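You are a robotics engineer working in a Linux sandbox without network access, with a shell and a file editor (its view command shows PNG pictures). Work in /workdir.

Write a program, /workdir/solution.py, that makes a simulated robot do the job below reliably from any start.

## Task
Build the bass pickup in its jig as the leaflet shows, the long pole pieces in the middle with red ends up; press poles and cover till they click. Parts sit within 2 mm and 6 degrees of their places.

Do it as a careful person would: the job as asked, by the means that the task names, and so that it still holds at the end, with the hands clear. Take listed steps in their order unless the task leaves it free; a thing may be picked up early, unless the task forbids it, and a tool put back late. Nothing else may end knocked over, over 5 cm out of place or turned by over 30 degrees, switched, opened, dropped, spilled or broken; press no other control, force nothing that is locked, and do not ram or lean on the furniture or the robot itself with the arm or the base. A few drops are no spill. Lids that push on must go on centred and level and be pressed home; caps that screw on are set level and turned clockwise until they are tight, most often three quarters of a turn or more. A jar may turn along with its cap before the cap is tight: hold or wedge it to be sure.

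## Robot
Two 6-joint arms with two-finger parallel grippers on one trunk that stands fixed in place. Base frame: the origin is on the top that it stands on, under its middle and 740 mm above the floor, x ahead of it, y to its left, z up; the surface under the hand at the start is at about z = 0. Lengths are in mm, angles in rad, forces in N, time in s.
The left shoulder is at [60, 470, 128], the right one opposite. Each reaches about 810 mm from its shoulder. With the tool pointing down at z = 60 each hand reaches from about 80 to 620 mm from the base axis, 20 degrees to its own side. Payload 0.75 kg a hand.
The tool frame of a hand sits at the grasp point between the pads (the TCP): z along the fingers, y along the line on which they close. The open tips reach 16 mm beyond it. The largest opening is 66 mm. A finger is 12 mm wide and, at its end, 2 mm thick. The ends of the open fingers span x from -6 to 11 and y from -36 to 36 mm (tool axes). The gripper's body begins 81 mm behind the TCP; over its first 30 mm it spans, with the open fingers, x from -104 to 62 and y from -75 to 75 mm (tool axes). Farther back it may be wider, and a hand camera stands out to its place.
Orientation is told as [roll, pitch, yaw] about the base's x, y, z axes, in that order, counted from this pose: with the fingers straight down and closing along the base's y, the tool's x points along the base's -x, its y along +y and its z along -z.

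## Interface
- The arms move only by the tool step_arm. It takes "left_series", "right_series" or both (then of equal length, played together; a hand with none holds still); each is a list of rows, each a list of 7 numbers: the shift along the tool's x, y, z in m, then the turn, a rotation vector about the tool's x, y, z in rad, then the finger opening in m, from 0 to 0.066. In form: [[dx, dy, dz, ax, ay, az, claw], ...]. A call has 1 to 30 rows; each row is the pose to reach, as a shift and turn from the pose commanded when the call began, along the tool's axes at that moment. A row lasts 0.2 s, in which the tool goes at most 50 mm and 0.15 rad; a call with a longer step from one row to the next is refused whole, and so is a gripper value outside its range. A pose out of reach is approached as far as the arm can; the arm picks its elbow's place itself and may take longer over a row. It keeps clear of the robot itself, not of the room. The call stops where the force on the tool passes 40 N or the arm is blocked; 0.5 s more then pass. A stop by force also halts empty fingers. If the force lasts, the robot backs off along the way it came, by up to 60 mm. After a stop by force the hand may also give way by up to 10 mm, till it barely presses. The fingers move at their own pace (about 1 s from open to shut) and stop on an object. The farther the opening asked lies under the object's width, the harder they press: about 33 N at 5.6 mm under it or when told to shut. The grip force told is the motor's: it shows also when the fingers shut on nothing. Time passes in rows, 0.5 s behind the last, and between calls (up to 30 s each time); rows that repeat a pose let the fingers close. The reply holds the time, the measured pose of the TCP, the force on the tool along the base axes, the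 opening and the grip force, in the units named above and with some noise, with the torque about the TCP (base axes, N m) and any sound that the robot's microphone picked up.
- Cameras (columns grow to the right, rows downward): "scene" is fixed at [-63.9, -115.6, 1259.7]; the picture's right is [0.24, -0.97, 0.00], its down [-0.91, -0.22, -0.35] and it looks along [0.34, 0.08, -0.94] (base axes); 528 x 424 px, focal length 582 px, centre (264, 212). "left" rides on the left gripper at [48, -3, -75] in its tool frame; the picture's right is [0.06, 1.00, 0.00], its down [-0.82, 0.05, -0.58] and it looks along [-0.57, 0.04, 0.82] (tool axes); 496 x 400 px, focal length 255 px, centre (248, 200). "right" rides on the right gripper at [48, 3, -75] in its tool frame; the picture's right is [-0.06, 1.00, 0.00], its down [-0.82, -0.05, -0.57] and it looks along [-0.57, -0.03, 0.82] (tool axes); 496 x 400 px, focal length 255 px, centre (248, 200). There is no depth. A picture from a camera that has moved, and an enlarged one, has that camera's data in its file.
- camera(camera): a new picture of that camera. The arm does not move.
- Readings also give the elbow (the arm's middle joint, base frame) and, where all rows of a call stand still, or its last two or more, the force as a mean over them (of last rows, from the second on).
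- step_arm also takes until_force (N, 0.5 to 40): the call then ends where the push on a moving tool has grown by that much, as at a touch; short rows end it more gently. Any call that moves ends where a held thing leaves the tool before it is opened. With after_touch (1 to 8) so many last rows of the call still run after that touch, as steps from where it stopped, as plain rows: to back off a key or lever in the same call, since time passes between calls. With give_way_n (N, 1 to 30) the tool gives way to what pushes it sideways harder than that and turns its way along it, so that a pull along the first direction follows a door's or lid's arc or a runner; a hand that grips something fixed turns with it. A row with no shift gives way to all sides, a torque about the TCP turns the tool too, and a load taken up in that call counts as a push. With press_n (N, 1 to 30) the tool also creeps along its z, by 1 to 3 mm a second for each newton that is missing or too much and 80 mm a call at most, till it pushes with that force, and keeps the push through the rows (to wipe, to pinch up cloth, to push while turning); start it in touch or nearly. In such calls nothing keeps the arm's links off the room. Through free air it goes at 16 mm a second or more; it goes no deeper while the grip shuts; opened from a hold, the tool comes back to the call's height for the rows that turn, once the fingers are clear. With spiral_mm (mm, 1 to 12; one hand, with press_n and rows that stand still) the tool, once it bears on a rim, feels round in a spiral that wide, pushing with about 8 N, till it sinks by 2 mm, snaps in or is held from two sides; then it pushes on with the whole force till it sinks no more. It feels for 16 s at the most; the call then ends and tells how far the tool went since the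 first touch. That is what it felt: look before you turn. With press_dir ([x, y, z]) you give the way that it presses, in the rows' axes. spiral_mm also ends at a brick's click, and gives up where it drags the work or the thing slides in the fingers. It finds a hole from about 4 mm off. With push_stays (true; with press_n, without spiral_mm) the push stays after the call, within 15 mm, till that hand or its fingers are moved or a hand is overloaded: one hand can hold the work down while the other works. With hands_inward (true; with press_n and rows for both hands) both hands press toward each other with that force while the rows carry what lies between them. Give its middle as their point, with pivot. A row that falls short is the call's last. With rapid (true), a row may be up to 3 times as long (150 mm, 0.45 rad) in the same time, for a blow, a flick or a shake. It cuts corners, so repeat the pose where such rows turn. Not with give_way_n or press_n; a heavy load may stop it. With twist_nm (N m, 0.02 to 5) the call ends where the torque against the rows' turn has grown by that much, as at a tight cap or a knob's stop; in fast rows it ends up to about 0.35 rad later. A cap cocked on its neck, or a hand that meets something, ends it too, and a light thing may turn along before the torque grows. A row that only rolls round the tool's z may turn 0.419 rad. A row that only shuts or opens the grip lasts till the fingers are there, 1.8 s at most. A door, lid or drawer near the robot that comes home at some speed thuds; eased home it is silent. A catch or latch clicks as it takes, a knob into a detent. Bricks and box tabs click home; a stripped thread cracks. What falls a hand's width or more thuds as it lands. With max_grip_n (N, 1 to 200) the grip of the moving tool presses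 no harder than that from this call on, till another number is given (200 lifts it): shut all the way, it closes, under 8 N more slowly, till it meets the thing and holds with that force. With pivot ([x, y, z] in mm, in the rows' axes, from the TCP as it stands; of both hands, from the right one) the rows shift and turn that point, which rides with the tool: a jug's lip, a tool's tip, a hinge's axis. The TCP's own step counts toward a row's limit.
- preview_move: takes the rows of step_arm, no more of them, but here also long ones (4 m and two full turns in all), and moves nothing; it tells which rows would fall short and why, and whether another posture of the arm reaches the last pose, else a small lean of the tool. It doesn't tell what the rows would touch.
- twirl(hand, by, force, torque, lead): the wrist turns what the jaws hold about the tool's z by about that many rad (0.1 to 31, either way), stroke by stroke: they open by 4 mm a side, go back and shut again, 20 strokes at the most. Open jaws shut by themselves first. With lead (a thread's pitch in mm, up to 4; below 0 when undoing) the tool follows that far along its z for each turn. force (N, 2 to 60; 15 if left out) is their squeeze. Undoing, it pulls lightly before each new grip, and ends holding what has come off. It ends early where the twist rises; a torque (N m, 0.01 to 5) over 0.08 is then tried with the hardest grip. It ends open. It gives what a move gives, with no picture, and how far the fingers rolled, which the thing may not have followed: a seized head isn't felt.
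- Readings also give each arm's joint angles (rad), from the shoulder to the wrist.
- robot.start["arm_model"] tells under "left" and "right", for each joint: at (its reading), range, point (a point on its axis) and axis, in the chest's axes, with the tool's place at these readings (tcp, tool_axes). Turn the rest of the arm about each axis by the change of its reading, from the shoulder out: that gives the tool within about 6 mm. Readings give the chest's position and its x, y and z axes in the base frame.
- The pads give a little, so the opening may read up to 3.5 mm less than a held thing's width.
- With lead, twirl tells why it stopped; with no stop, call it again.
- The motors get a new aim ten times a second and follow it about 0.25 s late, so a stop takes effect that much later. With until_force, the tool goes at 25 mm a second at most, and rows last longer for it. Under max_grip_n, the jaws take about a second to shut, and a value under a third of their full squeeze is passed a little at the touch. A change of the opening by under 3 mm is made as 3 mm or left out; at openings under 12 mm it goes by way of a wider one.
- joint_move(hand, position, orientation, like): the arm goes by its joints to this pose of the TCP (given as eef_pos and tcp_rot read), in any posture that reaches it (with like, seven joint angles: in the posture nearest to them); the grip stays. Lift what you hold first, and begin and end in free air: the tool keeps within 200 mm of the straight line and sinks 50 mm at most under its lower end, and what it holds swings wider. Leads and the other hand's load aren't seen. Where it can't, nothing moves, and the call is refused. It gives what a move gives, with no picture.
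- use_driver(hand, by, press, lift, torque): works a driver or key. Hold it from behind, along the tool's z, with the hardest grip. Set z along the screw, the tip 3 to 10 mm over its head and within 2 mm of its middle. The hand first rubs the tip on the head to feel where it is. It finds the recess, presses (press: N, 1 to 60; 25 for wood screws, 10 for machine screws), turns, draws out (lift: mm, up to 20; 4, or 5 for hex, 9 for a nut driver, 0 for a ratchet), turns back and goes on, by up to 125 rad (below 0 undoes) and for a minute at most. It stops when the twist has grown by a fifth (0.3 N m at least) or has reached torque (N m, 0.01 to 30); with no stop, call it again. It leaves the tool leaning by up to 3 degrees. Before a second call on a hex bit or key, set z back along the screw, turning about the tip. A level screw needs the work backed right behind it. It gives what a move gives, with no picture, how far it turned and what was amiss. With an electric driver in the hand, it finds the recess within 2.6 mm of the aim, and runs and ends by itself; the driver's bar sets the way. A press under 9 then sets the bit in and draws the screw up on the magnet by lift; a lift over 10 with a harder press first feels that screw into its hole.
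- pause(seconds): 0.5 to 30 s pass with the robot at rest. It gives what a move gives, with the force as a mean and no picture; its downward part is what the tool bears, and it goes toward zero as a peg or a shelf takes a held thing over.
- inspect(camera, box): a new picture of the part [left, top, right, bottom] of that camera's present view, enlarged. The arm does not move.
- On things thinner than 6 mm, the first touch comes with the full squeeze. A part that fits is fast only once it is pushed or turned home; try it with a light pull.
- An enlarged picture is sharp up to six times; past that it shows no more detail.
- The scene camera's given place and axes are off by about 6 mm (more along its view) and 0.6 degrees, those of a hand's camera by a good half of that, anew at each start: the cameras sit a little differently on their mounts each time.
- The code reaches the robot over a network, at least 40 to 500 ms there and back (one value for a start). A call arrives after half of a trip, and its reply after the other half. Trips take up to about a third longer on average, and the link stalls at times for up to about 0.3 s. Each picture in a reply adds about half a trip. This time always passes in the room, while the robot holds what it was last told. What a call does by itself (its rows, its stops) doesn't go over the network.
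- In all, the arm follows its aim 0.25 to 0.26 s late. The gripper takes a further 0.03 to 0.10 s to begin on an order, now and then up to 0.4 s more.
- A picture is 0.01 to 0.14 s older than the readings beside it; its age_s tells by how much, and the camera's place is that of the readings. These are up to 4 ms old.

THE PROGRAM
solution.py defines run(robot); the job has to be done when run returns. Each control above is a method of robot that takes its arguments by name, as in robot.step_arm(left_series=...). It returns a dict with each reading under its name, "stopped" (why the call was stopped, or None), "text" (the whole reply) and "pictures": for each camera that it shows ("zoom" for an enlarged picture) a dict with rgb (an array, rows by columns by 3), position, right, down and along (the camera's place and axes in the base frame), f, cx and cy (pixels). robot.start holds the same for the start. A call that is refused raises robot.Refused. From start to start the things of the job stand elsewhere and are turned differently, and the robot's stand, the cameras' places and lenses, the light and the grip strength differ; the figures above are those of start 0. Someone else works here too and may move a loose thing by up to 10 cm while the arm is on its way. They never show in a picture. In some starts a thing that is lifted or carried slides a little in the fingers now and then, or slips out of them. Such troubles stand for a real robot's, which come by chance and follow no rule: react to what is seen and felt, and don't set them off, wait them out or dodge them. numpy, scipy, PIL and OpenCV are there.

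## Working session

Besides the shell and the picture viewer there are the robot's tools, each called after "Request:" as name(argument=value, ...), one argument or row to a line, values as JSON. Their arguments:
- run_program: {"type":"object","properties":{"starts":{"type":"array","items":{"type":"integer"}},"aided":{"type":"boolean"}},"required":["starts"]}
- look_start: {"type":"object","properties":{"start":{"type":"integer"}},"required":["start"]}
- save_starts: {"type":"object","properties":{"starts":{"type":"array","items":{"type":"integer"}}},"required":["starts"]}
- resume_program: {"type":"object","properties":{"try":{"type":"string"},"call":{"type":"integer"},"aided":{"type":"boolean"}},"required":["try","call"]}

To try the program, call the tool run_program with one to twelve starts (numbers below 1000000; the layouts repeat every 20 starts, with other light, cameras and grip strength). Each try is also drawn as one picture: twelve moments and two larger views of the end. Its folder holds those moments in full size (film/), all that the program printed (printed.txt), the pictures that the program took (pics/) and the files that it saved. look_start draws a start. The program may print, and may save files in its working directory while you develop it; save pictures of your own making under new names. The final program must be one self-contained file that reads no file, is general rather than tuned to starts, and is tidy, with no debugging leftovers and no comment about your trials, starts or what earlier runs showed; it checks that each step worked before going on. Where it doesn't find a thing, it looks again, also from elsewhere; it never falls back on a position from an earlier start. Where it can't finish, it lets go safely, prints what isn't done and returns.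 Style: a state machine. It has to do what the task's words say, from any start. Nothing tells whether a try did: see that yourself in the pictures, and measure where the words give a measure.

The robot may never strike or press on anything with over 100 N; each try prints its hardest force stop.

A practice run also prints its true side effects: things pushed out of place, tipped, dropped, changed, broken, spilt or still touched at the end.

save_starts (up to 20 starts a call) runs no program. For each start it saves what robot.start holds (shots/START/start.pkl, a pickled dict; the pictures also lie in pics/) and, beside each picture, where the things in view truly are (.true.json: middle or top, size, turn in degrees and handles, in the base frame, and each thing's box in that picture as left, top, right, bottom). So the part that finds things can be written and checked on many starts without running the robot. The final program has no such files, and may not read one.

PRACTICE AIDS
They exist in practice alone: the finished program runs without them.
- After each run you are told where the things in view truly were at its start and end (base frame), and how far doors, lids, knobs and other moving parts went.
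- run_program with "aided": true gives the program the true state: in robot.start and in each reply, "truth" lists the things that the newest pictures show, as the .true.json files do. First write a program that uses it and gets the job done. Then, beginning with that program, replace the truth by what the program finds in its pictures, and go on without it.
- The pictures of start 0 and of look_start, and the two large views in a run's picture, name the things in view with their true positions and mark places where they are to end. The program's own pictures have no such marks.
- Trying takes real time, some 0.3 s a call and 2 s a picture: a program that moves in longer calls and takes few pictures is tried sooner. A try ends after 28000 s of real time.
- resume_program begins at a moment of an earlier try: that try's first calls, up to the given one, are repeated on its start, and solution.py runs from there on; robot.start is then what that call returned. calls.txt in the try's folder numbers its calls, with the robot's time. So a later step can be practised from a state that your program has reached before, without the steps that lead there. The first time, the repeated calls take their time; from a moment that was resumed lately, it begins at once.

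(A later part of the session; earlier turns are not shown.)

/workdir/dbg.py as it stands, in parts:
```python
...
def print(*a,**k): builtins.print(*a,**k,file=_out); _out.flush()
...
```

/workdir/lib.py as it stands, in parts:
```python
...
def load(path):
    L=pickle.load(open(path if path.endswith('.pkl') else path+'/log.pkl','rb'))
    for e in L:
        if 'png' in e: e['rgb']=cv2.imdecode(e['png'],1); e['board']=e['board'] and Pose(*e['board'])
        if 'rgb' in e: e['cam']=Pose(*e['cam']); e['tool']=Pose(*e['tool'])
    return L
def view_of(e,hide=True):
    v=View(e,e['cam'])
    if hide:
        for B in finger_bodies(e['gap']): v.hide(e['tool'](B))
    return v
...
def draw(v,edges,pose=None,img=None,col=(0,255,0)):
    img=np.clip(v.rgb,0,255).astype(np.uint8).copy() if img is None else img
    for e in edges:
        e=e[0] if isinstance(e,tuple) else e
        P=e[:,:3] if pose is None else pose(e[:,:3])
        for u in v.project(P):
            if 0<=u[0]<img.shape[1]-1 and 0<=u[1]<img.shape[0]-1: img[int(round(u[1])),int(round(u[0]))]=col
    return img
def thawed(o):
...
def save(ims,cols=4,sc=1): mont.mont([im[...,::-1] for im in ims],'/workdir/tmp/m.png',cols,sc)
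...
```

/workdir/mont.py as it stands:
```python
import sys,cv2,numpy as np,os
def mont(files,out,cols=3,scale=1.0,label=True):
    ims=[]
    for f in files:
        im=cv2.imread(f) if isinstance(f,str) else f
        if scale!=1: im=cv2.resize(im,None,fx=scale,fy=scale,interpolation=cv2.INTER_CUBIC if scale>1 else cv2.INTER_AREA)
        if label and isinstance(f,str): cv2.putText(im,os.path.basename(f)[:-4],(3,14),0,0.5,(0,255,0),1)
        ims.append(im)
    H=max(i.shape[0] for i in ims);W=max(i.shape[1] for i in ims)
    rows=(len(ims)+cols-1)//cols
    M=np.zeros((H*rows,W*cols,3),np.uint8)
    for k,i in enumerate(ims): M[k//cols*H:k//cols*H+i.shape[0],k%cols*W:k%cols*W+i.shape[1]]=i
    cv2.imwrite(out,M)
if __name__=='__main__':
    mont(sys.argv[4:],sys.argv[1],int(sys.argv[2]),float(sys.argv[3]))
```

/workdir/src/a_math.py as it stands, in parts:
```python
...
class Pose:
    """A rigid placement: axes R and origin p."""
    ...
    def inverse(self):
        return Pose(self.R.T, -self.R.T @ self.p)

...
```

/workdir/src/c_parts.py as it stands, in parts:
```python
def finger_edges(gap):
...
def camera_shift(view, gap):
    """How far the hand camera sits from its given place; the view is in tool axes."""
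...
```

View /workdir/tmp/m.png

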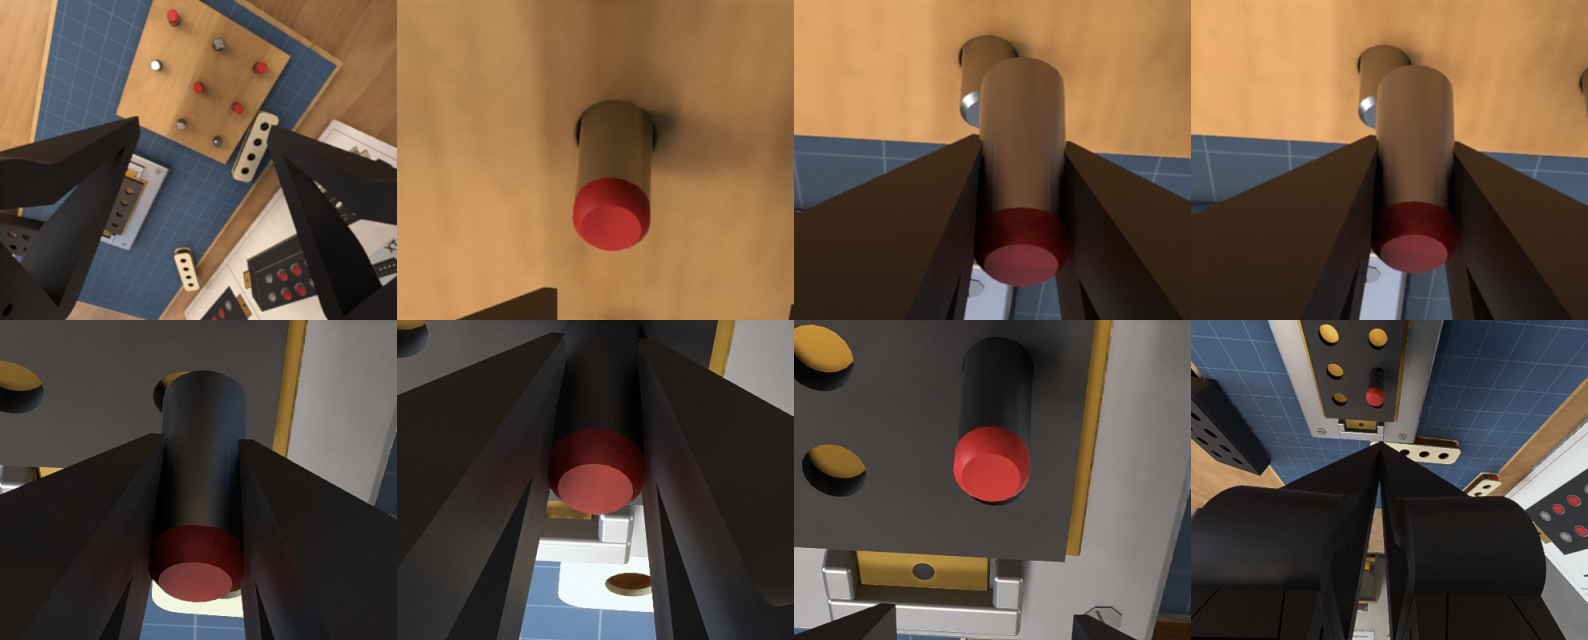

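```bash
cd /workdir; cat > t6.py <<'P'
from lib import *
import sys
ims=[]
for d in sorted(glob.glob('runs/0[12]*_start*')):
    if int(d[5:8])<16: continue
    L=load(d); S=thawed(pickle.load(open(d+'/states.pkl','rb'))[0][3]) if pickle.load(open(d+'/states.pkl','rb')) else None
    out=[]
    for i,e in enumerate(L[:14]):
        if 480<e['f']<540 and e['gap']>60 and e['tag'] in('locate',''):
            v=view_of(e,False); v.pose=e['tool'].inverse()@e['cam']
            sh,met=camera_shift(v,e['gap']); out.append('%d %s %s %.2f'%(i,e['side'][0],sh,met))
            if met<.8: ims.append(draw(v,[finger_edges(e['gap'])],Pose(p=-sh)))
    print(d[5:],' | '.join(out))
save(ims[:8],4,0.8)
P
python3 t6.py
```

```text
016_start0 0 r [-0.86  1.77  0.72] 1.00 | 8 l [ 0.2   4.53 -0.11] 0.91
016_start10 0 r [-2.85 -0.4  -2.4 ] 1.00 | 8 l [ 0.85 -2.78 -3.78] 0.70
016_start12 0 r [0.48 0.27 2.17] 0.98 | 8 l [ 3.98  1.12 -3.48] 0.97
016_start14 0 r [-2.7  -1.55  1.25] 0.70
016_start17 0 r [-2.73 -0.82  2.94] 0.83 | 8 l [ 1.72 -1.18 -1.97] 0.87
016_start18 0 r [-0.44 -4.41 -3.26] 0.86
016_start2 0 r [ 2.29 -2.13  0.94] 0.99 | 8 l [ 2.88 -2.64 -4.27] 1.00
016_start5 0 r [-0.32  3.05 -4.42] 0.97
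017_start10 0 r [-2.85 -0.4  -2.4 ] 1.00 | 6 l [ 0.87 -2.76 -3.84] 0.68 | 7 l [ 0.99 -2.75 -2.87] 0.69 | 8 l [ 1.   -2.75 -2.88] 0.69
017_start14 0 r [-2.7  -1.55  1.25] 0.70 | 6 l [ 3.2   0.09 -1.36] 0.90
017_start17 0 r [-2.73 -0.83  2.94] 0.82 | 6 l [ 1.71 -1.18 -2.  ] 0.90
017_start18 0 r [-0.45 -4.41 -3.26] 0.87 | 6 l [-0.01  4.64 -2.39] 1.00
017_start2 0 r [ 2.29 -2.13  0.95] 0.99 | 6 l [ 2.88 -2.65 -4.25] 1.00
017_start5 0 r [-0.32  3.04 -4.42] 0.97 | 6 l [ 0.75  0.46 -2.88] 1.00
018_start0 0 r [-0.86  1.77  0.72] 1.00 | 6 l [ 0.22  4.52 -0.17] 0.88
018_start10 0 r [-2.85 -0.4  -2.4 ] 1.00 | 6 l [ 0.88 -2.77 -3.84] 0.71
018_start3 0 r [-1.05  3.08  6.  ] 0.91 | 6 l [-1.84  0.32  4.55] 0.97
019_start0 0 r [-0.86  1.77  0.72] 1.00 | 6 l [ 0.2   4.53 -0.12] 0.90
019_start10 0 r [-2.85 -0.4  -2.4 ] 1.00 | 6 l [ 0.87 -2.77 -3.81] 0.70
020_start0 0 r [-0.86  1.77  0.72] 1.00 | 6 l [ 0.21  4.52 -0.15] 0.89
020_start10 0 r [-2.85 -0.4  -2.4 ] 1.00 | 6 l [ 0.89 -2.77 -3.89] 0.71
021_start0 0 r [-0.86  1.77  0.72] 1.00 | 6 l [ 0.21  4.53 -0.14] 0.90
021_start10 0 r [-2.85 -0.4  -2.4 ] 1.00 | 6 l [ 0.88 -2.76 -3.86] 0.68 | 7 l [ 0.99 -2.75 -2.86] 0.68 | 8 l [ 1.   -2.75 -2.88] 0.69
```

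View /workdir/tmp/m.png

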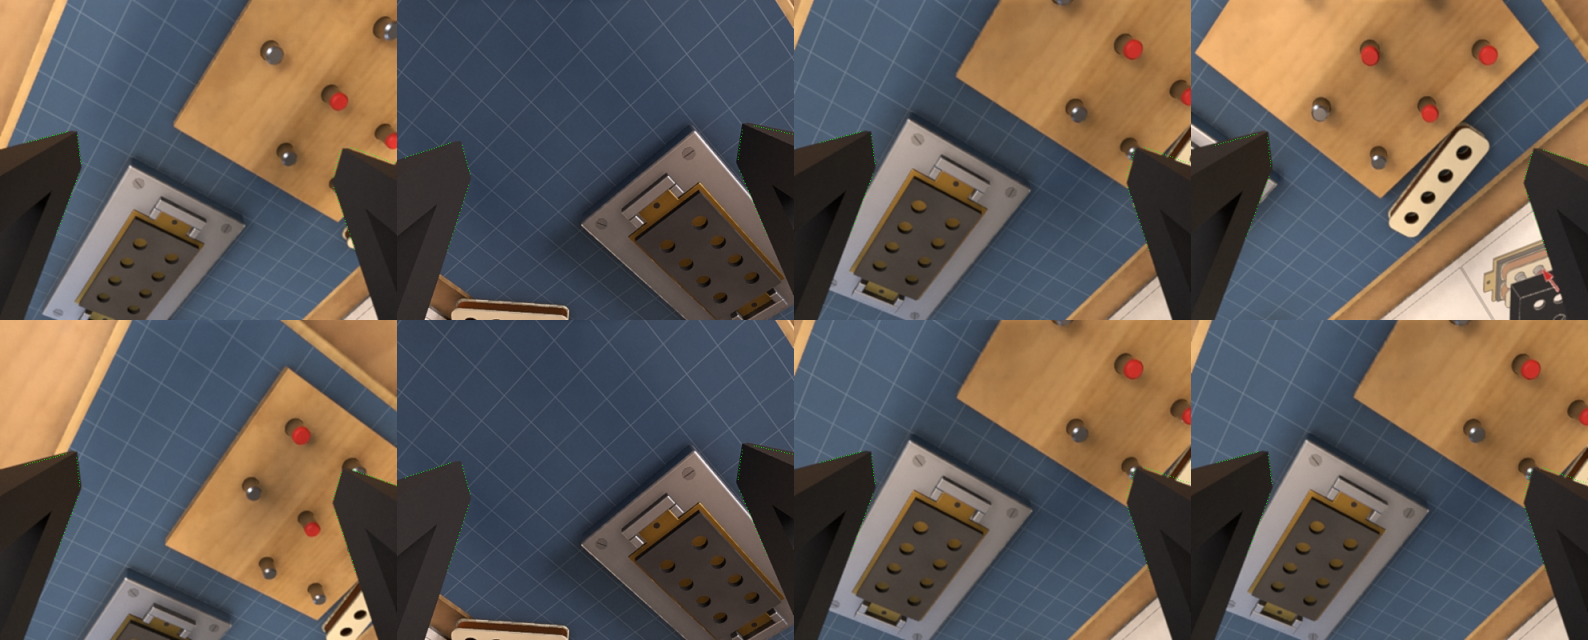

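```bash
cd /workdir && wc -l src/*.py && cat src/a_math.py src/b_vision.py
```

```text
  117 src/a_math.py
  240 src/b_vision.py
  304 src/c_parts.py
  255 src/d_hand.py
  378 src/e_job.py
 1294 total
"""Builds the bass pickup in its jig: long poles, short poles, coils, cover.

The arms' readings are off by millimetres and degrees, so every step is aimed
with the hand cameras: known edges (baseplate, mat grid, parts, fingertips) are
fitted to enlarged pictures.  Lengths are in mm, in the robot's base frame.
"""
import re

import cv2
import numpy as np
from scipy.spatial.transform import Rotation

UP = np.array([0.0, 0.0, 1.0])
DOWN_POSE = np.diag([-1.0, 1.0, -1.0])

# The kit.  Heights are over the table; the plate's frame has y along its length.
MAT_Z, JIG_Z, FLOOR_Z, PLATE_Z = 12.0, 26.0, 28.0, 32.5
GRID, GRID_PHASE = 20.0, 14.0
HOLE_R, POLE_R, CHAMFER, CAP = 4.97, 4.74, 1.19, 3.76
ROWS, PITCHES = (-12.5, 12.5), (-28.5, -9.5, 9.5, 28.5)
HOLES = [(x, y) for x in ROWS for y in PITCHES]
# What the board is made up of, from the top down: middle, half size, height.
CLAMPS, JIG = ((0, 0), (26, 66), PLATE_Z), ((0, 0), (44, 74), JIG_Z)
RACK, MAT = ((35, 173), (65, 65), 22.0), ((20, 0), (140, 260), MAT_Z)
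BLOCKS = (CLAMPS, JIG, RACK, MAT)
LEAFLET = (192.0, 0.65)  # Its foot's x, and how it leans back.
SURVEY = [(100, -120), (110, 60), (-100, -170), (10, -200), (-10, -310), (-190, -160), (-100, 40), (90, 180)]
AIMS = [(0, 0, 0), (0, 0, 0), (0, 0.7, 0), (0, -0.7, 0), (0.7, 0, 0), (-0.7, 0, 0)]

# Colour directions in which an edge is sought.
LIGHT = np.array([0.33, 0.34, 0.33])
YELLOW = np.array([0.5, 0.5, -1.0])
RED = np.array([1.0, -0.7, -0.3])

# Outline of a fingertip in the tool's axes, y counted from its inner face.
FINGER = np.array([[10.0, 7.69, 3.0], [7.35, 1.59, 16.67], [7.55, -0.03, 16.05],
                   [-2.35, -0.1, 15.95], [-9.69, 1.94, -4.0]])
TIP = np.array([2.6, 0.0, 16.0])
PALM = np.array([[x, y, -81.0] for x in (-104, 62) for y in (-75, 75)])
FREE_VIEW = np.array([-0.22, 0.0, 0.975])
OPEN = 66.0
POLE_GRIP = 13.5
SAG = 3.0
FREE_LAG = 15.0
STIFFNESS = np.array([280, 280, 450, 100, 100, 100]) * 1e3  # N mm to the rad
RISING = np.array([0, 0.022, 0.007, -0.002, 0.005, 0])  # How far the joints trail as the tool rises.
STEERING = 0.65
SHOW = False


def turn(vector):
    return Rotation.from_rotvec(np.array(vector, float)).as_matrix()


def turn_of(matrix):
    return Rotation.from_matrix(matrix).as_rotvec()


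def orthonormal(matrix):
    u, _, v = np.linalg.svd(np.array(matrix, float))
    return u @ v


def unit(vector):
    vector = np.asarray(vector, float)
    return vector / np.maximum(np.linalg.norm(vector, axis=-1, keepdims=True), 1e-12)


def wrap(angle, period=2 * np.pi):
    return (angle + period / 2) % period - period / 2


def heading(vector):
    return float(np.arctan2(vector[1], vector[0]))


def tool_axes(yaw, lean=0.0):
    """Fingers down, the camera looking toward yaw, the tips leaning that way too."""
    return turn(yaw * UP) @ turn([0, -lean, 0]) @ DOWN_POSE


class Pose:
    """A rigid placement: axes R and origin p."""

    def __init__(self, R=None, p=(0, 0, 0)):
        self.R = np.eye(3) if R is None else np.array(R, float)
        self.p = np.array(p, float)

    def __call__(self, points):
        return np.asarray(points, float) @ self.R.T + self.p

    def __matmul__(self, other):
        return Pose(self.R @ other.R, self(other.p))

    def inverse(self):
        return Pose(self.R.T, -self.R.T @ self.p)

    def shifted(self, shift):
        return Pose(self.R, self.p + shift)

    @property
    def yaw(self):
        return heading(self.R[:, 0])

    @property
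    def tilt(self):
        return float(np.arccos(np.clip(self.R[2, 2], -1, 1)))


def level(yaw, p):
    return Pose(turn(yaw * UP), p)


def about(point, vector):
    """A turn about a point."""
    R = turn(vector)
    return Pose(R, point - R @ point)
class View:
    """A picture with the best known pose of its camera."""

    def __init__(self, picture, pose=None):
        self.rgb = np.asarray(picture["rgb"])[..., :3].astype(np.float32)
        self.soft = cv2.GaussianBlur(self.rgb, (0, 0), 1.0)
        self.f = float(picture["f"])
        self.centre = np.array([picture["cx"], picture["cy"]], float) - 0.5
        self.size = np.array(self.rgb.shape[1::-1])
        self.pose = pose or given_pose(picture)
        self.hidden = np.zeros(self.rgb.shape[:2], np.uint8)

    def project(self, points):
        x = (np.asarray(points, float) - self.pose.p) @ self.pose.R
        return self.f * x[..., :2] / np.maximum(x[..., 2:], 1.0) + self.centre

    def rays(self, pixels):
        pixels = np.asarray(pixels, float)
        x = np.concatenate([(pixels - self.centre) / self.f, np.ones_like(pixels[..., :1])], -1)
        return unit(x @ self.pose.R.T)

    def on_plane(self, pixels, z):
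        rays = self.rays(pixels)
        return self.pose.p + rays * (z - self.pose.p[2]) / np.minimum(rays[..., 2:], -1e-3)

    def scale(self, point):
        """Pixels to the mm at that point."""
        return self.f / max(float((point - self.pose.p) @ self.pose.R[:, 2]), 1.0)

    def sample(self, image, pixels, how=cv2.INTER_LINEAR):
        flat = np.clip(np.asarray(pixels, np.float32).reshape(-1, 2), -1e4, 1e4)
        count, width = len(flat), 512
        flat = np.vstack([flat, np.zeros((-count % width or width, 2), np.float32)])
        out = cv2.remap(image, flat.reshape(-1, width, 2), None, how,
                        borderMode=cv2.BORDER_REPLICATE)
        out = out.reshape(len(flat), -1)[:count]
        return out.reshape(np.shape(pixels)[:-1] + image.shape[2:])

    def sees(self, pixels, margin=3):
        inside = np.all((pixels > margin) & (pixels < self.size - 1 - margin), -1)
        return inside & (self.sample(self.hidden, pixels, cv2.INTER_NEAREST) == 0)

    def hide(self, points, grow=3):
        """Marks the outline of a convex thing as hiding what lies behind it."""
        hull = cv2.convexHull(np.clip(self.project(points), -5e3, 5e3).astype(np.int32))
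        cv2.fillConvexPoly(self.hidden, hull, 1)
        if grow:
            cv2.polylines(self.hidden, [hull], True, 1, 2 * int(grow))

    def from_above(self, centre, half, res):
        """The level plane through centre as a map; also where it is seen, and its places."""
        x = centre[0] + np.arange(-half[0], half[0], 1 / res)
        y = centre[1] + np.arange(-half[1], half[1], 1 / res)
        places = np.stack(np.broadcast_arrays(x[None], y[:, None], centre[2]), -1)
        pixels = self.project(places)
        blur = 0.4 * self.scale(np.asarray(centre, float)) / res
        image = cv2.GaussianBlur(self.rgb, (0, 0), float(np.clip(blur, 0.5, 4)))
        return self.sample(image, pixels), self.sees(pixels, 1), places


def given_pose(picture):
    axes = np.array([picture["right"], picture["down"], picture["along"]], float).T
    return Pose(orthonormal(axes), picture["position"])


def tint(rgb, direction):
    """How far the colour lies that way, whatever the brightness."""
    return np.log(rgb + 10.0) @ direction


def blueness(rgb):
    return np.log(rgb[..., 2] + 10.0) - np.log(rgb[..., 0] + 10.0)


# An edge is an array of samples: place, direction along it, direction across it.

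def line(a, b, across, step=2.0):
    a, b = np.array(a, float), np.array(b, float)
    n = max(2, int(np.linalg.norm(b - a) / step))
    places = a + (b - a) * ((np.arange(n) + 0.5) / n)[:, None]
    return np.hstack([places, np.tile(unit(b - a), (n, 1)), np.tile(across, (n, 1))])


def circle(centre, radius, n=24, middle=0.0, span=2 * np.pi):
    a = middle + span * ((np.arange(n) + 0.5) / n - 0.5)
    out = np.stack([np.cos(a), np.sin(a), 0 * a], 1)
    return np.hstack([np.array(centre, float) + radius * out, np.cross(UP, out), out])


def rectangle(a, b, z, corner=1.5, step=2.0):
    sides = [line([s * a, corner - b, z], [s * a, b - corner, z], [s, 0, 0], step) for s in (1, -1)]
    ends = [line([corner - a, s * b, z], [a - corner, s * b, z], [0, s, 0], step) for s in (1, -1)]
    return np.vstack(sides + ends)


def facing(edge, eye):
    """Cosine between each sample's outward direction and the level way to the eye."""
    return np.sum(unit((eye - edge[:, :3]) * [1, 1, 0]) * edge[:, 6:], 1)


def placed(edge, pose):
    return np.hstack([pose(edge[:, :3]), edge[:, 3:6] @ pose.R.T, edge[:, 6:] @ pose.R.T])


def profiles(view, edge, reach):
    """Colours across each sample of an edge, reach pixels to either side."""
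    pixels = view.project(edge[:, :3])
    along = unit(view.project(edge[:, :3] + 0.1 * edge[:, 3:6]) - pixels)
    across = np.stack([-along[:, 1], along[:, 0]], 1)
    outward = view.project(edge[:, :3] + 0.1 * edge[:, 6:]) - pixels
    across *= np.where(np.sum(across * outward, 1) < 0, -1, 1)[:, None]
    row = pixels[:, None] + np.arange(-reach, reach + 1.0)[None, :, None] * across[:, None]
    colours = sum(view.sample(view.soft, row + k * along[:, None]) for k in (-2, 0, 2)) / 3
    return pixels, across, colours


def find_edge(view, edge, colour, reach):
    """Seeks each sample's edge nearby; gives its pixel, normal and strength (0: none).

    colour is the way the colour changes outward, "any" or "grid" (a light line on blue).
    """
    pixels, across, colours = profiles(view, edge, reach + 4)
    light = colours @ LIGHT
    if isinstance(colour, str) and colour == "grid":
        score = light[:, 3:-3] - np.maximum(light[:, :-6], light[:, 6:])
        score = score * (blueness(colours).min(1) > 0.1)[:, None]
    else:
        change = (colours[:, 4:-2] - colours[:, 2:-4]) / 2
        score = np.linalg.norm(change, axis=2) / 1.7 if isinstance(colour, str) else change @ colour
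    steps = np.arange(-reach - 1, reach + 2.0)
    relative = score / (light[:, 3:-3] + 25)
    peak = (score[:, 1:-1] >= score[:, :-2]) & (score[:, 1:-1] >= score[:, 2:])
    near = 1 - 0.5 * (steps[1:-1] / (reach + 1)) ** 2
    k = np.argmax(relative[:, 1:-1] * peak * near, 1) + 1
    i = np.arange(len(k))
    a, b, c = score[i, k - 1], score[i, k], score[i, k + 1]
    offset = steps[k] + np.clip(0.5 * (a - c) / np.minimum(a - 2 * b + c, -1e-6), -0.5, 0.5)
    found = pixels + offset[:, None] * across
    good = peak[i, k - 1] & (relative[i, k] > 0.012) & (b > 0.9) & view.sees(found)
    return found, across, np.where(good, relative[i, k], 0.0)


def fit(views, model, pose, loose, reach, pivot=None):
    """Moves a model's pose till its edges lie on those of the views.

    model(eye) lists (edge, colour) in its own frame as seen from eye.  loose is the
    doubt in the pose: three turns and three shifts, in the model's axes, about pivot.
    reach is how far edges are sought at first, in mm.  Gives the pose and, for each
    edge, how many of its samples were met and how many were in sight.
    """
    pivot = np.zeros(3) if pivot is None else np.asarray(pivot, float)
    prior = np.diag(1 / np.asarray(loose, float) ** 2)
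    start, x = pose, np.zeros(6)
    models = [model(pose.inverse()(view.pose.p)) for view in views]
    scales = [view.scale(pose(pivot)) for view in views]
    rounds = 2 + max(0, int(np.ceil(np.log(max(reach * max(scales), 2) / 2) / np.log(1.6))))
    for k in range(rounds):
        marks = []
        for view, edges, scale in zip(views, models, scales):
            pixels = int(max(2, round(reach * scale / 1.6 ** k)))
            for number, (edge, colour) in enumerate(edges):
                edge = edge[view.sees(view.project(pose(edge[:, :3])))]
                if len(edge):
                    found = find_edge(view, placed(edge, pose), colour, pixels)
                    marks.append((view, number, edge[:, :3], *found, pixels))
        for _ in range(4):
            H, g = prior.copy(), -prior @ x
            for view, _, points, found, across, strength, pixels in marks:
                miss = np.sum((found - view.project(pose(points))) * across, 1)
                cam = (pose(points) - view.pose.p) @ view.pose.R
                depth = np.maximum(cam[:, 2:], 1.0)
                slope = np.hstack([across, -np.sum(across * cam[:, :2], 1)[:, None] / depth])
                slope = view.f / depth * slope @ view.pose.R.T @ start.R
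                J = np.hstack([np.cross((points - pivot) @ turn(x[:3]).T, slope), slope])
                spread = max(0.5, pixels / 4)
                w = np.minimum(strength / 0.04, 1) / (1 + (miss / spread) ** 2) / (2 * spread) ** 2
                H += J.T @ (J * w[:, None])
                g += J.T @ (w * miss)
            x += np.linalg.solve(H, g)
            pose = start @ Pose(turn(x[:3]), pivot + x[3:] - turn(x[:3]) @ pivot)
    tally = np.zeros((len(models[0]), 2), int)
    for view, number, points, found, across, strength, _ in marks:
        miss = np.sum((found - view.project(pose(points))) * across, 1)
        tally[number] += [np.sum((strength > 0) & (np.abs(miss) < 1.2)), len(points)]
    return pose, tally


def likeliest(view, edges, poses, width=2.0):
    """The one of many poses that lays the edges on the clearest changes of colour."""
    R, p = np.array([pose.R for pose in poses]), np.array([pose.p for pose in poses])
    score = np.zeros(len(poses))
    for edge, colour in edges:
        points = np.einsum("nij,mj->nmi", R, edge[::2, :3]) + p[:, None]
        pixels = view.project(points)
        along = unit(view.project(points + 0.1 * np.einsum("nij,mj->nmi", R, edge[::2, 3:6])) - pixels)
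        across = width * along[..., ::-1] * [-1, 1]
        a, b = view.sample(view.soft, pixels + across), view.sample(view.soft, pixels - across)
        change = np.linalg.norm(a - b, axis=-1) / ((a + b) @ LIGHT / 2 + 25)
        score += np.where(view.sees(pixels), np.minimum(change, 0.25), 0.08).sum(1)
    return poses[int(np.argmax(score))]


def share(tally):
    met, sought = np.reshape(tally, (-1, 2)).sum(0)
    return met / max(sought, 1)


def match(image, seen, paint, half, res, count=1, step=6):
    """Best matches of a painted pattern in a map: (score, row, column, yaw) each."""
    image = np.where(seen, image, np.median(image[seen])).astype(np.float32)
    n = int(np.hypot(*half) * res) + 1
    image = cv2.copyMakeBorder(image, n, n, n, n, cv2.BORDER_REPLICATE)
    y, x = np.mgrid[-n:n + 1, -n:n + 1] / res
    best, yaws = np.full(seen.shape, -1.0), np.zeros(seen.shape)
    for yaw in np.radians(np.arange(0, 180, step)):
        u, v = x * np.cos(yaw) + y * np.sin(yaw), y * np.cos(yaw) - x * np.sin(yaw)
        inside = ((np.abs(u) < half[0]) & (np.abs(v) < half[1])).astype(np.float32)
        pattern = cv2.GaussianBlur(paint(u, v).astype(np.float32), (0, 0), 1.2 * res)
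        pattern = (pattern - pattern[inside > 0].mean()) * inside
        total, squares, product = (cv2.matchTemplate(a, b, cv2.TM_CCORR) for a, b in (
            (image, inside), (image * image, inside), (image, pattern)))
        spread = np.maximum(squares - total ** 2 / inside.sum(), 0) + 0.03 ** 2 * inside.sum()
        score = product / np.sqrt(spread * np.sum(pattern ** 2))
        yaws[score > best] = yaw
        best = np.maximum(best, score)
    best[~seen] = -1
    found = []
    for _ in range(count):
        row, column = np.unravel_index(np.argmax(best), best.shape)
        found.append((float(best[row, column]), row, column, yaws[row, column]))
        cv2.circle(best, (int(column), int(row)), int(min(half) * res * 1.2), -1, -1)
    return found


def spots(u, v, places, radius):
    return np.any([np.hypot(u - x, v - y) < radius for x, y in places], 0)


def box(u, v, a, b):
    return (np.abs(u) < a) & (np.abs(v) < b)
```

```bash
cd /workdir && cat src/c_parts.py
```

```text
def finger_edges(gap):
    outer, corner, near, far, root = FINGER
    edges = []
    for s in (1, -1):
        side = lambda point: (point + [0, gap / 2, 0]) * [1, s, 1]
        edges += [line(side(outer), side(corner + 0.08 * (outer - corner)), UP, 0.7),
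                  line(side(near + 0.08 * (far - near)), side(far + 0.08 * (near - far)),
                       [0, -s, 0], 0.7),
                  line(side(far + 0.08 * (root - far)), side(root), [0, -s, 0], 1.0)]
    return np.vstack(edges)


def finger_bodies(gap):
    """Points whose hull covers each finger as its own camera sees it."""
    outer, corner, near, far, root = FINGER
    points = np.vstack([FINGER, corner + 3 * (outer - corner), far + 3.2 * (root - far),
                        [[14, 60, -24], [-20, 60, -45], [14, 38, -6]]])
    return [(points + [0, gap / 2, 0]) * [1, s, 1] for s in (1, -1)]


def camera_shift(view, gap):
    """How far the hand camera sits from its given place; the view is in tool axes."""
    edge = finger_edges(gap)
    light = np.log(view.soft @ LIGHT + 10).astype(np.float32)
    steps = np.meshgrid(np.arange(-12, 12.1, 0.6), np.arange(-12, 12.1, 0.6), np.arange(-14, 14.1, 1.4))
    shifts = np.stack(steps, -1).reshape(-1, 1, 3) @ view.pose.R.T
    outer, inner = (view.sample(light, view.project(edge[::4, :3] + s * edge[::4, 6:] + shifts))
                    for s in (0.7, -0.7))
    shift = shifts[np.argmax(np.clip(outer - inner, -0.3, 0.3).mean(1)), 0]
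    pose, tally = fit([view], lambda eye: [(edge, LIGHT)], Pose(p=shift),
                      [1e-4] * 3 + [5] * 3, 1.0, TIP)
    return -pose.p, share(tally)


def paint_plate(u, v):
    brass = (box(u, v, 28, 48) & ~box(u, v, 25, 45)) | (box(u, v, 12, 58) & ~box(u, v, 25, 45))
    return 1.0 * (brass | spots(u, v, HOLES, 4.6)) - 0.8 * ~box(u, v, 44, 74)


def plate_edges(eye, empty=HOLES):
    top, foot = rectangle(24.92, 44.9, PLATE_Z), rectangle(24.92, 44.9, FLOOR_Z)
    near = facing(top, eye) > 0
    sides = np.vstack([top[~near], foot[near]])
    rims = [np.zeros((0, 9))]
    for x, y in empty:
        rim, floor = circle([x, y, PLATE_Z], HOLE_R), circle([x, y, FLOOR_Z], HOLE_R)
        if eye[2] - PLATE_Z > 0.62 * np.hypot(eye[0] - x, eye[1] - y):
            rims += [rim[facing(rim, eye) > 0.45], floor[facing(floor, eye) < -0.6]]
    return [(sides, YELLOW), (np.vstack(rims), -YELLOW)]


def grid_lines(axis, around, half):
    """The mat's lines that cross one axis of the plate's frame, near a point."""
    edges = []
    first = np.ceil((around[axis] - half - GRID_PHASE) / GRID) * GRID + GRID_PHASE
    for at in np.arange(first, around[axis] + half, GRID):
        ends = np.full((2, 3), MAT_Z)
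        ends[:, axis], ends[:, 1 - axis] = at, around[1 - axis] + np.array([-half, half])
        edge = line(*ends, np.eye(3)[axis], 4.0)
        edges.append(edge[np.abs(wrap(edge[:, 1 - axis] - GRID_PHASE, GRID)) > 2])
    return np.vstack(edges)


def on_mat(view, edge, pose):
    """The samples of an edge that show in blue surroundings."""
    pixels = view.project(pose(edge[:, :3]))
    blue = cv2.erode((blueness(view.soft) > 0.12).astype(np.uint8), np.ones((7, 7), np.uint8))
    return edge[view.sees(pixels) & (view.sample(blue, pixels, cv2.INTER_NEAREST) > 0)]


def grid_phase(view, board, around, half=70.0):
    """Where the mat's lines lie in the board's axes as this view tells."""
    steps = np.arange(-half, half, 0.5)
    points = np.stack(np.broadcast_arrays(around[0] + steps[None], around[1] + steps[:, None], MAT_Z), -1)
    pixels = view.project(board(points))
    colours = view.sample(view.soft, pixels)
    blue = ((blueness(colours) > 0.12) & view.sees(pixels)).astype(np.uint8)
    blue = cv2.erode(blue, np.ones((13, 13), np.uint8))
    light = np.log(colours @ LIGHT + 10).astype(np.float32)
    ridges = np.clip(light - cv2.blur(light, (11, 11)), 0, 0.1) * blue
    phase = []
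    for axis in (0, 1):
        folded = ridges.sum(axis).reshape(-1, int(2 * GRID)).sum(0)
        folded = folded / (blue.sum(axis).reshape(-1, int(2 * GRID)).sum(0) + 50)
        folded = sum(np.roll(folded, k) for k in range(-2, 3))
        phase.append((around[axis] - half + 0.5 * np.argmax(folded)) % GRID)
    return np.array(phase)


def fit_board(view, board, landmarks, around, half, tilt, reach):
    """The board's pose as the baseplate and the mat round a point tell it, or None."""
    grid = [(on_mat(view, grid_lines(axis, around, half), board), "grid") for axis in (0, 1)]
    pose, tally = fit([view], lambda eye: landmarks(eye) + grid, board, [tilt] * 3 + [4, 4, 6], reach, around)
    plate = tally[:-2].sum(0)
    both_ways = all(share([plate, lines]) > 0.5 and plate[0] + lines[0] > 24 for lines in tally[-2:])
    good = both_ways and share(tally) > 0.6 and (plate[1] < 40 or share(plate) > 0.5)
    if SHOW or not good: print(' no fix', tally.tolist(), note())
    return pose if good else None


def track_board(view, board, landmarks):
    """The board's pose, from a guess that is off by less than half a square of the mat, or None."""
    around = board.inverse()(view.on_plane(view.size * [0.5, 0.3], MAT_Z))
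    pose = fit_board(view, board, landmarks, around, 130, 0.03, 3.0)
    if pose is None:
        guess = board @ Pose(p=[*wrap(grid_phase(view, board, around) - GRID_PHASE, GRID), 0])
        pose = fit_board(view, guess, landmarks, around, 130, 0.03, 4.5)
    close = pose is not None and np.abs(board.inverse()(pose(around)) - around)[:2].max() < GRID / 2
    return pose if close else None


def find_board(view, around, landmarks):
    """The board's pose, with its baseplate anywhere near a place, or None."""
    res, middle = 0.7, PLATE_Z * UP
    image, seen, places = view.from_above([around[0], around[1], PLATE_Z - 2], (200, 260), res)
    if seen.sum() < 5000:
        return None
    for score, row, column, yaw in match(tint(image, YELLOW), seen, paint_plate, (50, 80), res, 2):
        if score > 0.35:
            pose = level(wrap(yaw, np.pi), places[row, column] * [1, 1, 0])
            pose = fit([view], landmarks, pose, [0.05] * 3 + [8, 8, 15], 4.0, middle)[0]
            for half in (85, 150):
                pose = pose and fit_board(view, pose, landmarks, middle, half, 0.08, 3.5)
            if pose is not None:
                return pose
    return None


class Pole:
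    """A pole piece.  Its origin is under its foot, z along it."""

    width, clearance, stroke, zoom = 2 * POLE_R, 8.0, PLATE_Z - FLOOR_Z, 4.5

    def __init__(self, name, height, flat, red):
        self.name, self.height, self.flat, self.red = name, height, flat, red
        self.top = height * UP
        self.body = np.vstack([circle(z * UP, POLE_R, 12)[:, :3] for z in (0, height)])

    def edges(self, eye, lowest=0.0):
        """What an eye sees of it from that height up: its top first, its foot last."""
        toward, away = heading(eye), max(np.hypot(*eye[:2]), 1e-3)
        slope = (eye[2] - self.height) / away
        collar = (self.height - CAP, -RED) if self.red else (self.height - CHAMFER, "any")
        far = circle(self.top, self.flat, 16, toward + np.pi, 1.7 if slope < 1.2 else 3.4)
        outs = [turn((toward + s * np.arccos(min(POLE_R / away, 1.0))) * UP)[:, 0] for s in (1, -1)]
        sides = [line(POLE_R * out + (lowest + 2) * UP, POLE_R * out + self.top - 4 * UP, out, 0.7)
                 for out in outs]
        foot = (CHAMFER * UP, POLE_R) if slope > 0.7 else (0 * UP, self.flat)
        return [(circle(self.top, self.flat, 20, toward, 2.4), "any"),
                (far if slope > 0.3 else far[:0], "any"),
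                (circle(collar[0] * UP, POLE_R - 0.03, 24, toward, 2.4), collar[1]),
                (np.vstack(sides), "any"),
                (circle(*foot, 24, toward, 2.4)[:0 if lowest else None], "any")]

    def in_hand(self, view, start, closing, lowest=0.0):
        """Its pose between the fingers, or None.  There it can only slide and rock."""
        model = lambda eye: self.edges(eye, lowest)
        eye, rock = start.inverse()(view.pose.p), start.R.T @ closing
        ray = unit(eye - self.top)
        rocked = [about(self.top, a * rock) for a in ([0] if lowest else np.arange(-0.2, 0.21, 0.025))]
        tries = [start @ pose.shifted(b * np.cross(rock, ray) + c * ray)
                 for pose in rocked for b in np.arange(-5, 5.1, 0.35) for c in (-4, 0, 4)]
        pose = likeliest(view, model(eye), tries)
        pose, tally = fit([view], model, pose, [0.03, 0.03, 1e-4, 3, 3, 3], 0.6, self.top)
        if SHOW or share(tally) < 0.8: print('  held tally', tally.tolist(), note())
        return pose if share(tally) > 0.65 and (lowest or tally[-1, 0] >= 8) else None

    def standing(self, view, foot, doubt, lowest=10.0, loose=(0.003, 0.3)):
        """Its pose, upright with its foot near a place, or None."""
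        model = lambda eye: self.edges(eye, lowest)
        steps = np.arange(-doubt, doubt + 0.1, 0.35)
        tries = [Pose(p=foot + [x, y, 0]) for x in steps for y in steps]
        pose = likeliest(view, model(view.pose.p - foot), tries)
        pose, tally = fit([view], model, pose, [loose[0], loose[0], 1e-4, 2, 2, loose[1]], 0.6, self.top)
        if SHOW or share(tally[:3]) < 0.8: print('  standing tally', tally.tolist(), note())
        clear = share(tally[:3]) > 0.7 and tally[:3, 0].sum() >= 30
        return pose if clear and is_red(view, pose(self.top)) == self.red else None

    def lying(self, view, middle, doubt):
        return None

    def near(self, view, guess):
        """Its pose where it rests near a guess, or None."""
        if guess.tilt < 0.8:
            return self.standing(view, guess.p, 6.0, loose=(0.003, 3.0))
        return self.lying(view, guess(self.top / 2), 5.0)

    def in_place(self, view, home):
        """Its pose at or over its place in the jig, or None."""
        for rise in (0.0, self.stroke):
            pose = self.standing(view, home(rise * UP), 1.5, 12, (0.02, 2.0))
            if pose is not None:
                return pose
        return None


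class Slab:
    """A coil or the cover: a block with holes.  Its origin is under its middle, y along it."""

    clearance, zoom = 5.0, 1.0

    def __init__(self, name, size, corner, lip, holes, hole_r, shade, stroke, bite):
        self.name, self.corner, self.lip, self.holes, self.hole_r = name, corner, lip, holes, hole_r
        self.shade, self.stroke, self.bite = shade, stroke, bite
        self.width, self.length, self.height = size
        self.half, self.top = (self.width / 2, self.length / 2), self.height * UP
        self.body = np.array([[x, y, z] for x in (0.5, -0.5) for y in (0.5, -0.5) for z in (0, 1)]) * size

    def edges(self, eye):
        """Its outline and the near rims of its holes."""
        top, lower = (rectangle(*self.half, self.height - z, self.corner, 1.0) for z in (0, self.lip))
        near = facing(top, eye) > 0
        outline = [top[~near], lower[near]] + [top[near]] * (self.lip > 5)
        rims = np.vstack([circle([x, y, self.height], self.hole_r) for x, y in self.holes])
        return [(np.vstack(outline), "any"), (rims[facing(rims, eye) > -0.2], "any")]

    def paint(self, u, v):
        return box(v, u, *self.half) & ~spots(v, u, self.holes, self.hole_r)

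    def sightings(self, view, z, count):
        """Level poses at which something like it shows in a wide view, with its top at z."""
        image, seen, places = view.from_above(view.on_plane(view.size * [0.5, 0.2], z), (260, 260), 0.6)
        if seen.sum() < 3000:
            return []
        found = match(self.shade(image), seen, self.paint, np.add(self.half[::-1], 5), 0.6, count)
        return [level(yaw + np.pi / 2, places[row, column] - self.top)
                for score, row, column, yaw in found if score > 0.5]

    def fitted(self, view, guess, loose, reaches):
        for reach in reaches:
            guess, tally = fit([view], self.edges, guess, loose, reach, self.top)
        if SHOW or share(tally) < 0.8: print('  slab tally', tally.tolist(), note())
        clear = share(tally[0]) > 0.65 and share(tally[1]) > 0.7 and tally[:, 0].min() >= 18
        return guess if clear else None

    def near(self, view, guess):
        """Its pose where it rests near a guess, or None."""
        roll = 0.1 if self.lip > 5 else 0.01
        for rock in ([0, 0, 0], [0.2, 0, 0], [-0.2, 0, 0], [0, 2 * roll, 0], [0, -2 * roll, 0]):
            pose = self.fitted(view, guess @ about(self.top, rock), [0.1, roll, 0.1, 6, 6, 6], (4, 2.5))
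            if pose is not None:
                return pose
        return None

    def in_hand(self, view, start, closing):
        """Its pose between the fingers, or None.  There it can only slide and rock."""
        tries = [start @ about(self.top, [a, 0, 0]).shifted([0, y, z]) for a in np.arange(-0.24, 0.25, 0.03)
                 for y in np.arange(-8, 8.1, 0.8) for z in np.arange(-6, 6.1, 1.5)]
        edges = [(edge[::2], colour) for edge, colour in self.edges(start.inverse()(view.pose.p))]
        pose = likeliest(view, edges, tries, 3.0)
        return self.fitted(view, pose, [0.1, 0.004, 0.02, 1.5, 3, 3], (1.5,))

    def in_place(self, view, home):
        """Its pose at or over its place in the jig, or None."""
        tries = [home @ about(self.top, [a, 0, 0]).shifted(z * UP)
                 for a in np.arange(-0.15, 0.16, 0.03) for z in np.arange(0, self.stroke + 2, 0.7)]
        pose = likeliest(view, self.edges(home.inverse()(view.pose.p)), tries)
        return self.fitted(view, pose, [0.05, 0.02, 0.02, 0.5, 0.5, 3], (1.5,))


def brightness(rgb):
    return np.log(rgb @ LIGHT + 10).astype(np.float32)


def dullness(rgb):
    """High where the colour is a dark neutral."""
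    return np.exp(-((blueness(rgb) + 0.05) / 0.3) ** 2) * np.clip((170 - rgb @ LIGHT) / 50, 0, 1)


def is_red(view, point):
    return tint(view.sample(view.soft, view.project(point)), RED) > 0.55


LONG, SHORT = Pole("long pole", 26.0, 3.68, True), Pole("short pole", 22.0, 3.58, False)
COIL = Slab("coil", (23.85, 85.2, 12.0), corner=5.0, lip=1.1, holes=[(0.0, y) for y in PITCHES],
            hole_r=5.03, shade=brightness, stroke=21.5, bite=6.5)
COVER = Slab("cover", (56.0, 96.0, 19.0), corner=1.5, lip=19.0, holes=HOLES,
             hole_r=5.17, shade=dullness, stroke=16.5, bite=11.0)

# The leaflet's steps: each part with its place in the baseplate's frame.
PLAN = ([(LONG, (x, y, FLOOR_Z)) for y in (-9.5, 9.5) for x in ROWS[::-1]]
        + [(SHORT, (x, y, FLOOR_Z)) for y in (-28.5, 28.5) for x in ROWS[::-1]]
        + [(COIL, (x, 0.0, PLATE_Z)) for x in ROWS[::-1]] + [(COVER, (0.0, 0.0, FLOOR_Z))])


def small_things(view, z):
    """Pole-sized patches that differ in hue from their surroundings: (pixel, redness, area) each."""
    scale = view.scale(view.on_plane(view.size * [0.5, 0.25], z))
    disc = cv2.getStructuringElement(cv2.MORPH_ELLIPSE, (2 * int(8.5 * scale) + 1,) * 2)
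    yellow, red = (tint(view.soft, colour).astype(np.float32) for colour in (YELLOW, RED))
    masks = [cv2.morphologyEx(red, cv2.MORPH_TOPHAT, disc) > 0.5,
             cv2.morphologyEx(yellow, cv2.MORPH_BLACKHAT, disc) > 0.25,
             cv2.morphologyEx(yellow, cv2.MORPH_TOPHAT, disc) > 0.25]
    things = []
    for mask in masks:
        mask = (mask & (view.hidden == 0)).astype(np.uint8)
        mask = cv2.morphologyEx(mask, cv2.MORPH_OPEN, np.ones((int(3 * scale) + 1,) * 2, np.uint8))
        count, labels, stats, middles = cv2.connectedComponentsWithStats(mask)
        for k in range(1, count):
            size = stats[k, 2:] / view.scale(view.on_plane(middles[k], z)) ** np.array([1, 1, 2])
            fresh = all(np.linalg.norm(middles[k] - other[0]) > 7 * scale for other in things)
            if fresh and 22 < size[2] < 420 and size[:2].max() < 40 and view.rays(middles[k])[2] < -0.5:
                things.append((middles[k], np.percentile(red[labels == k], 85), size[2]))
    return things
```

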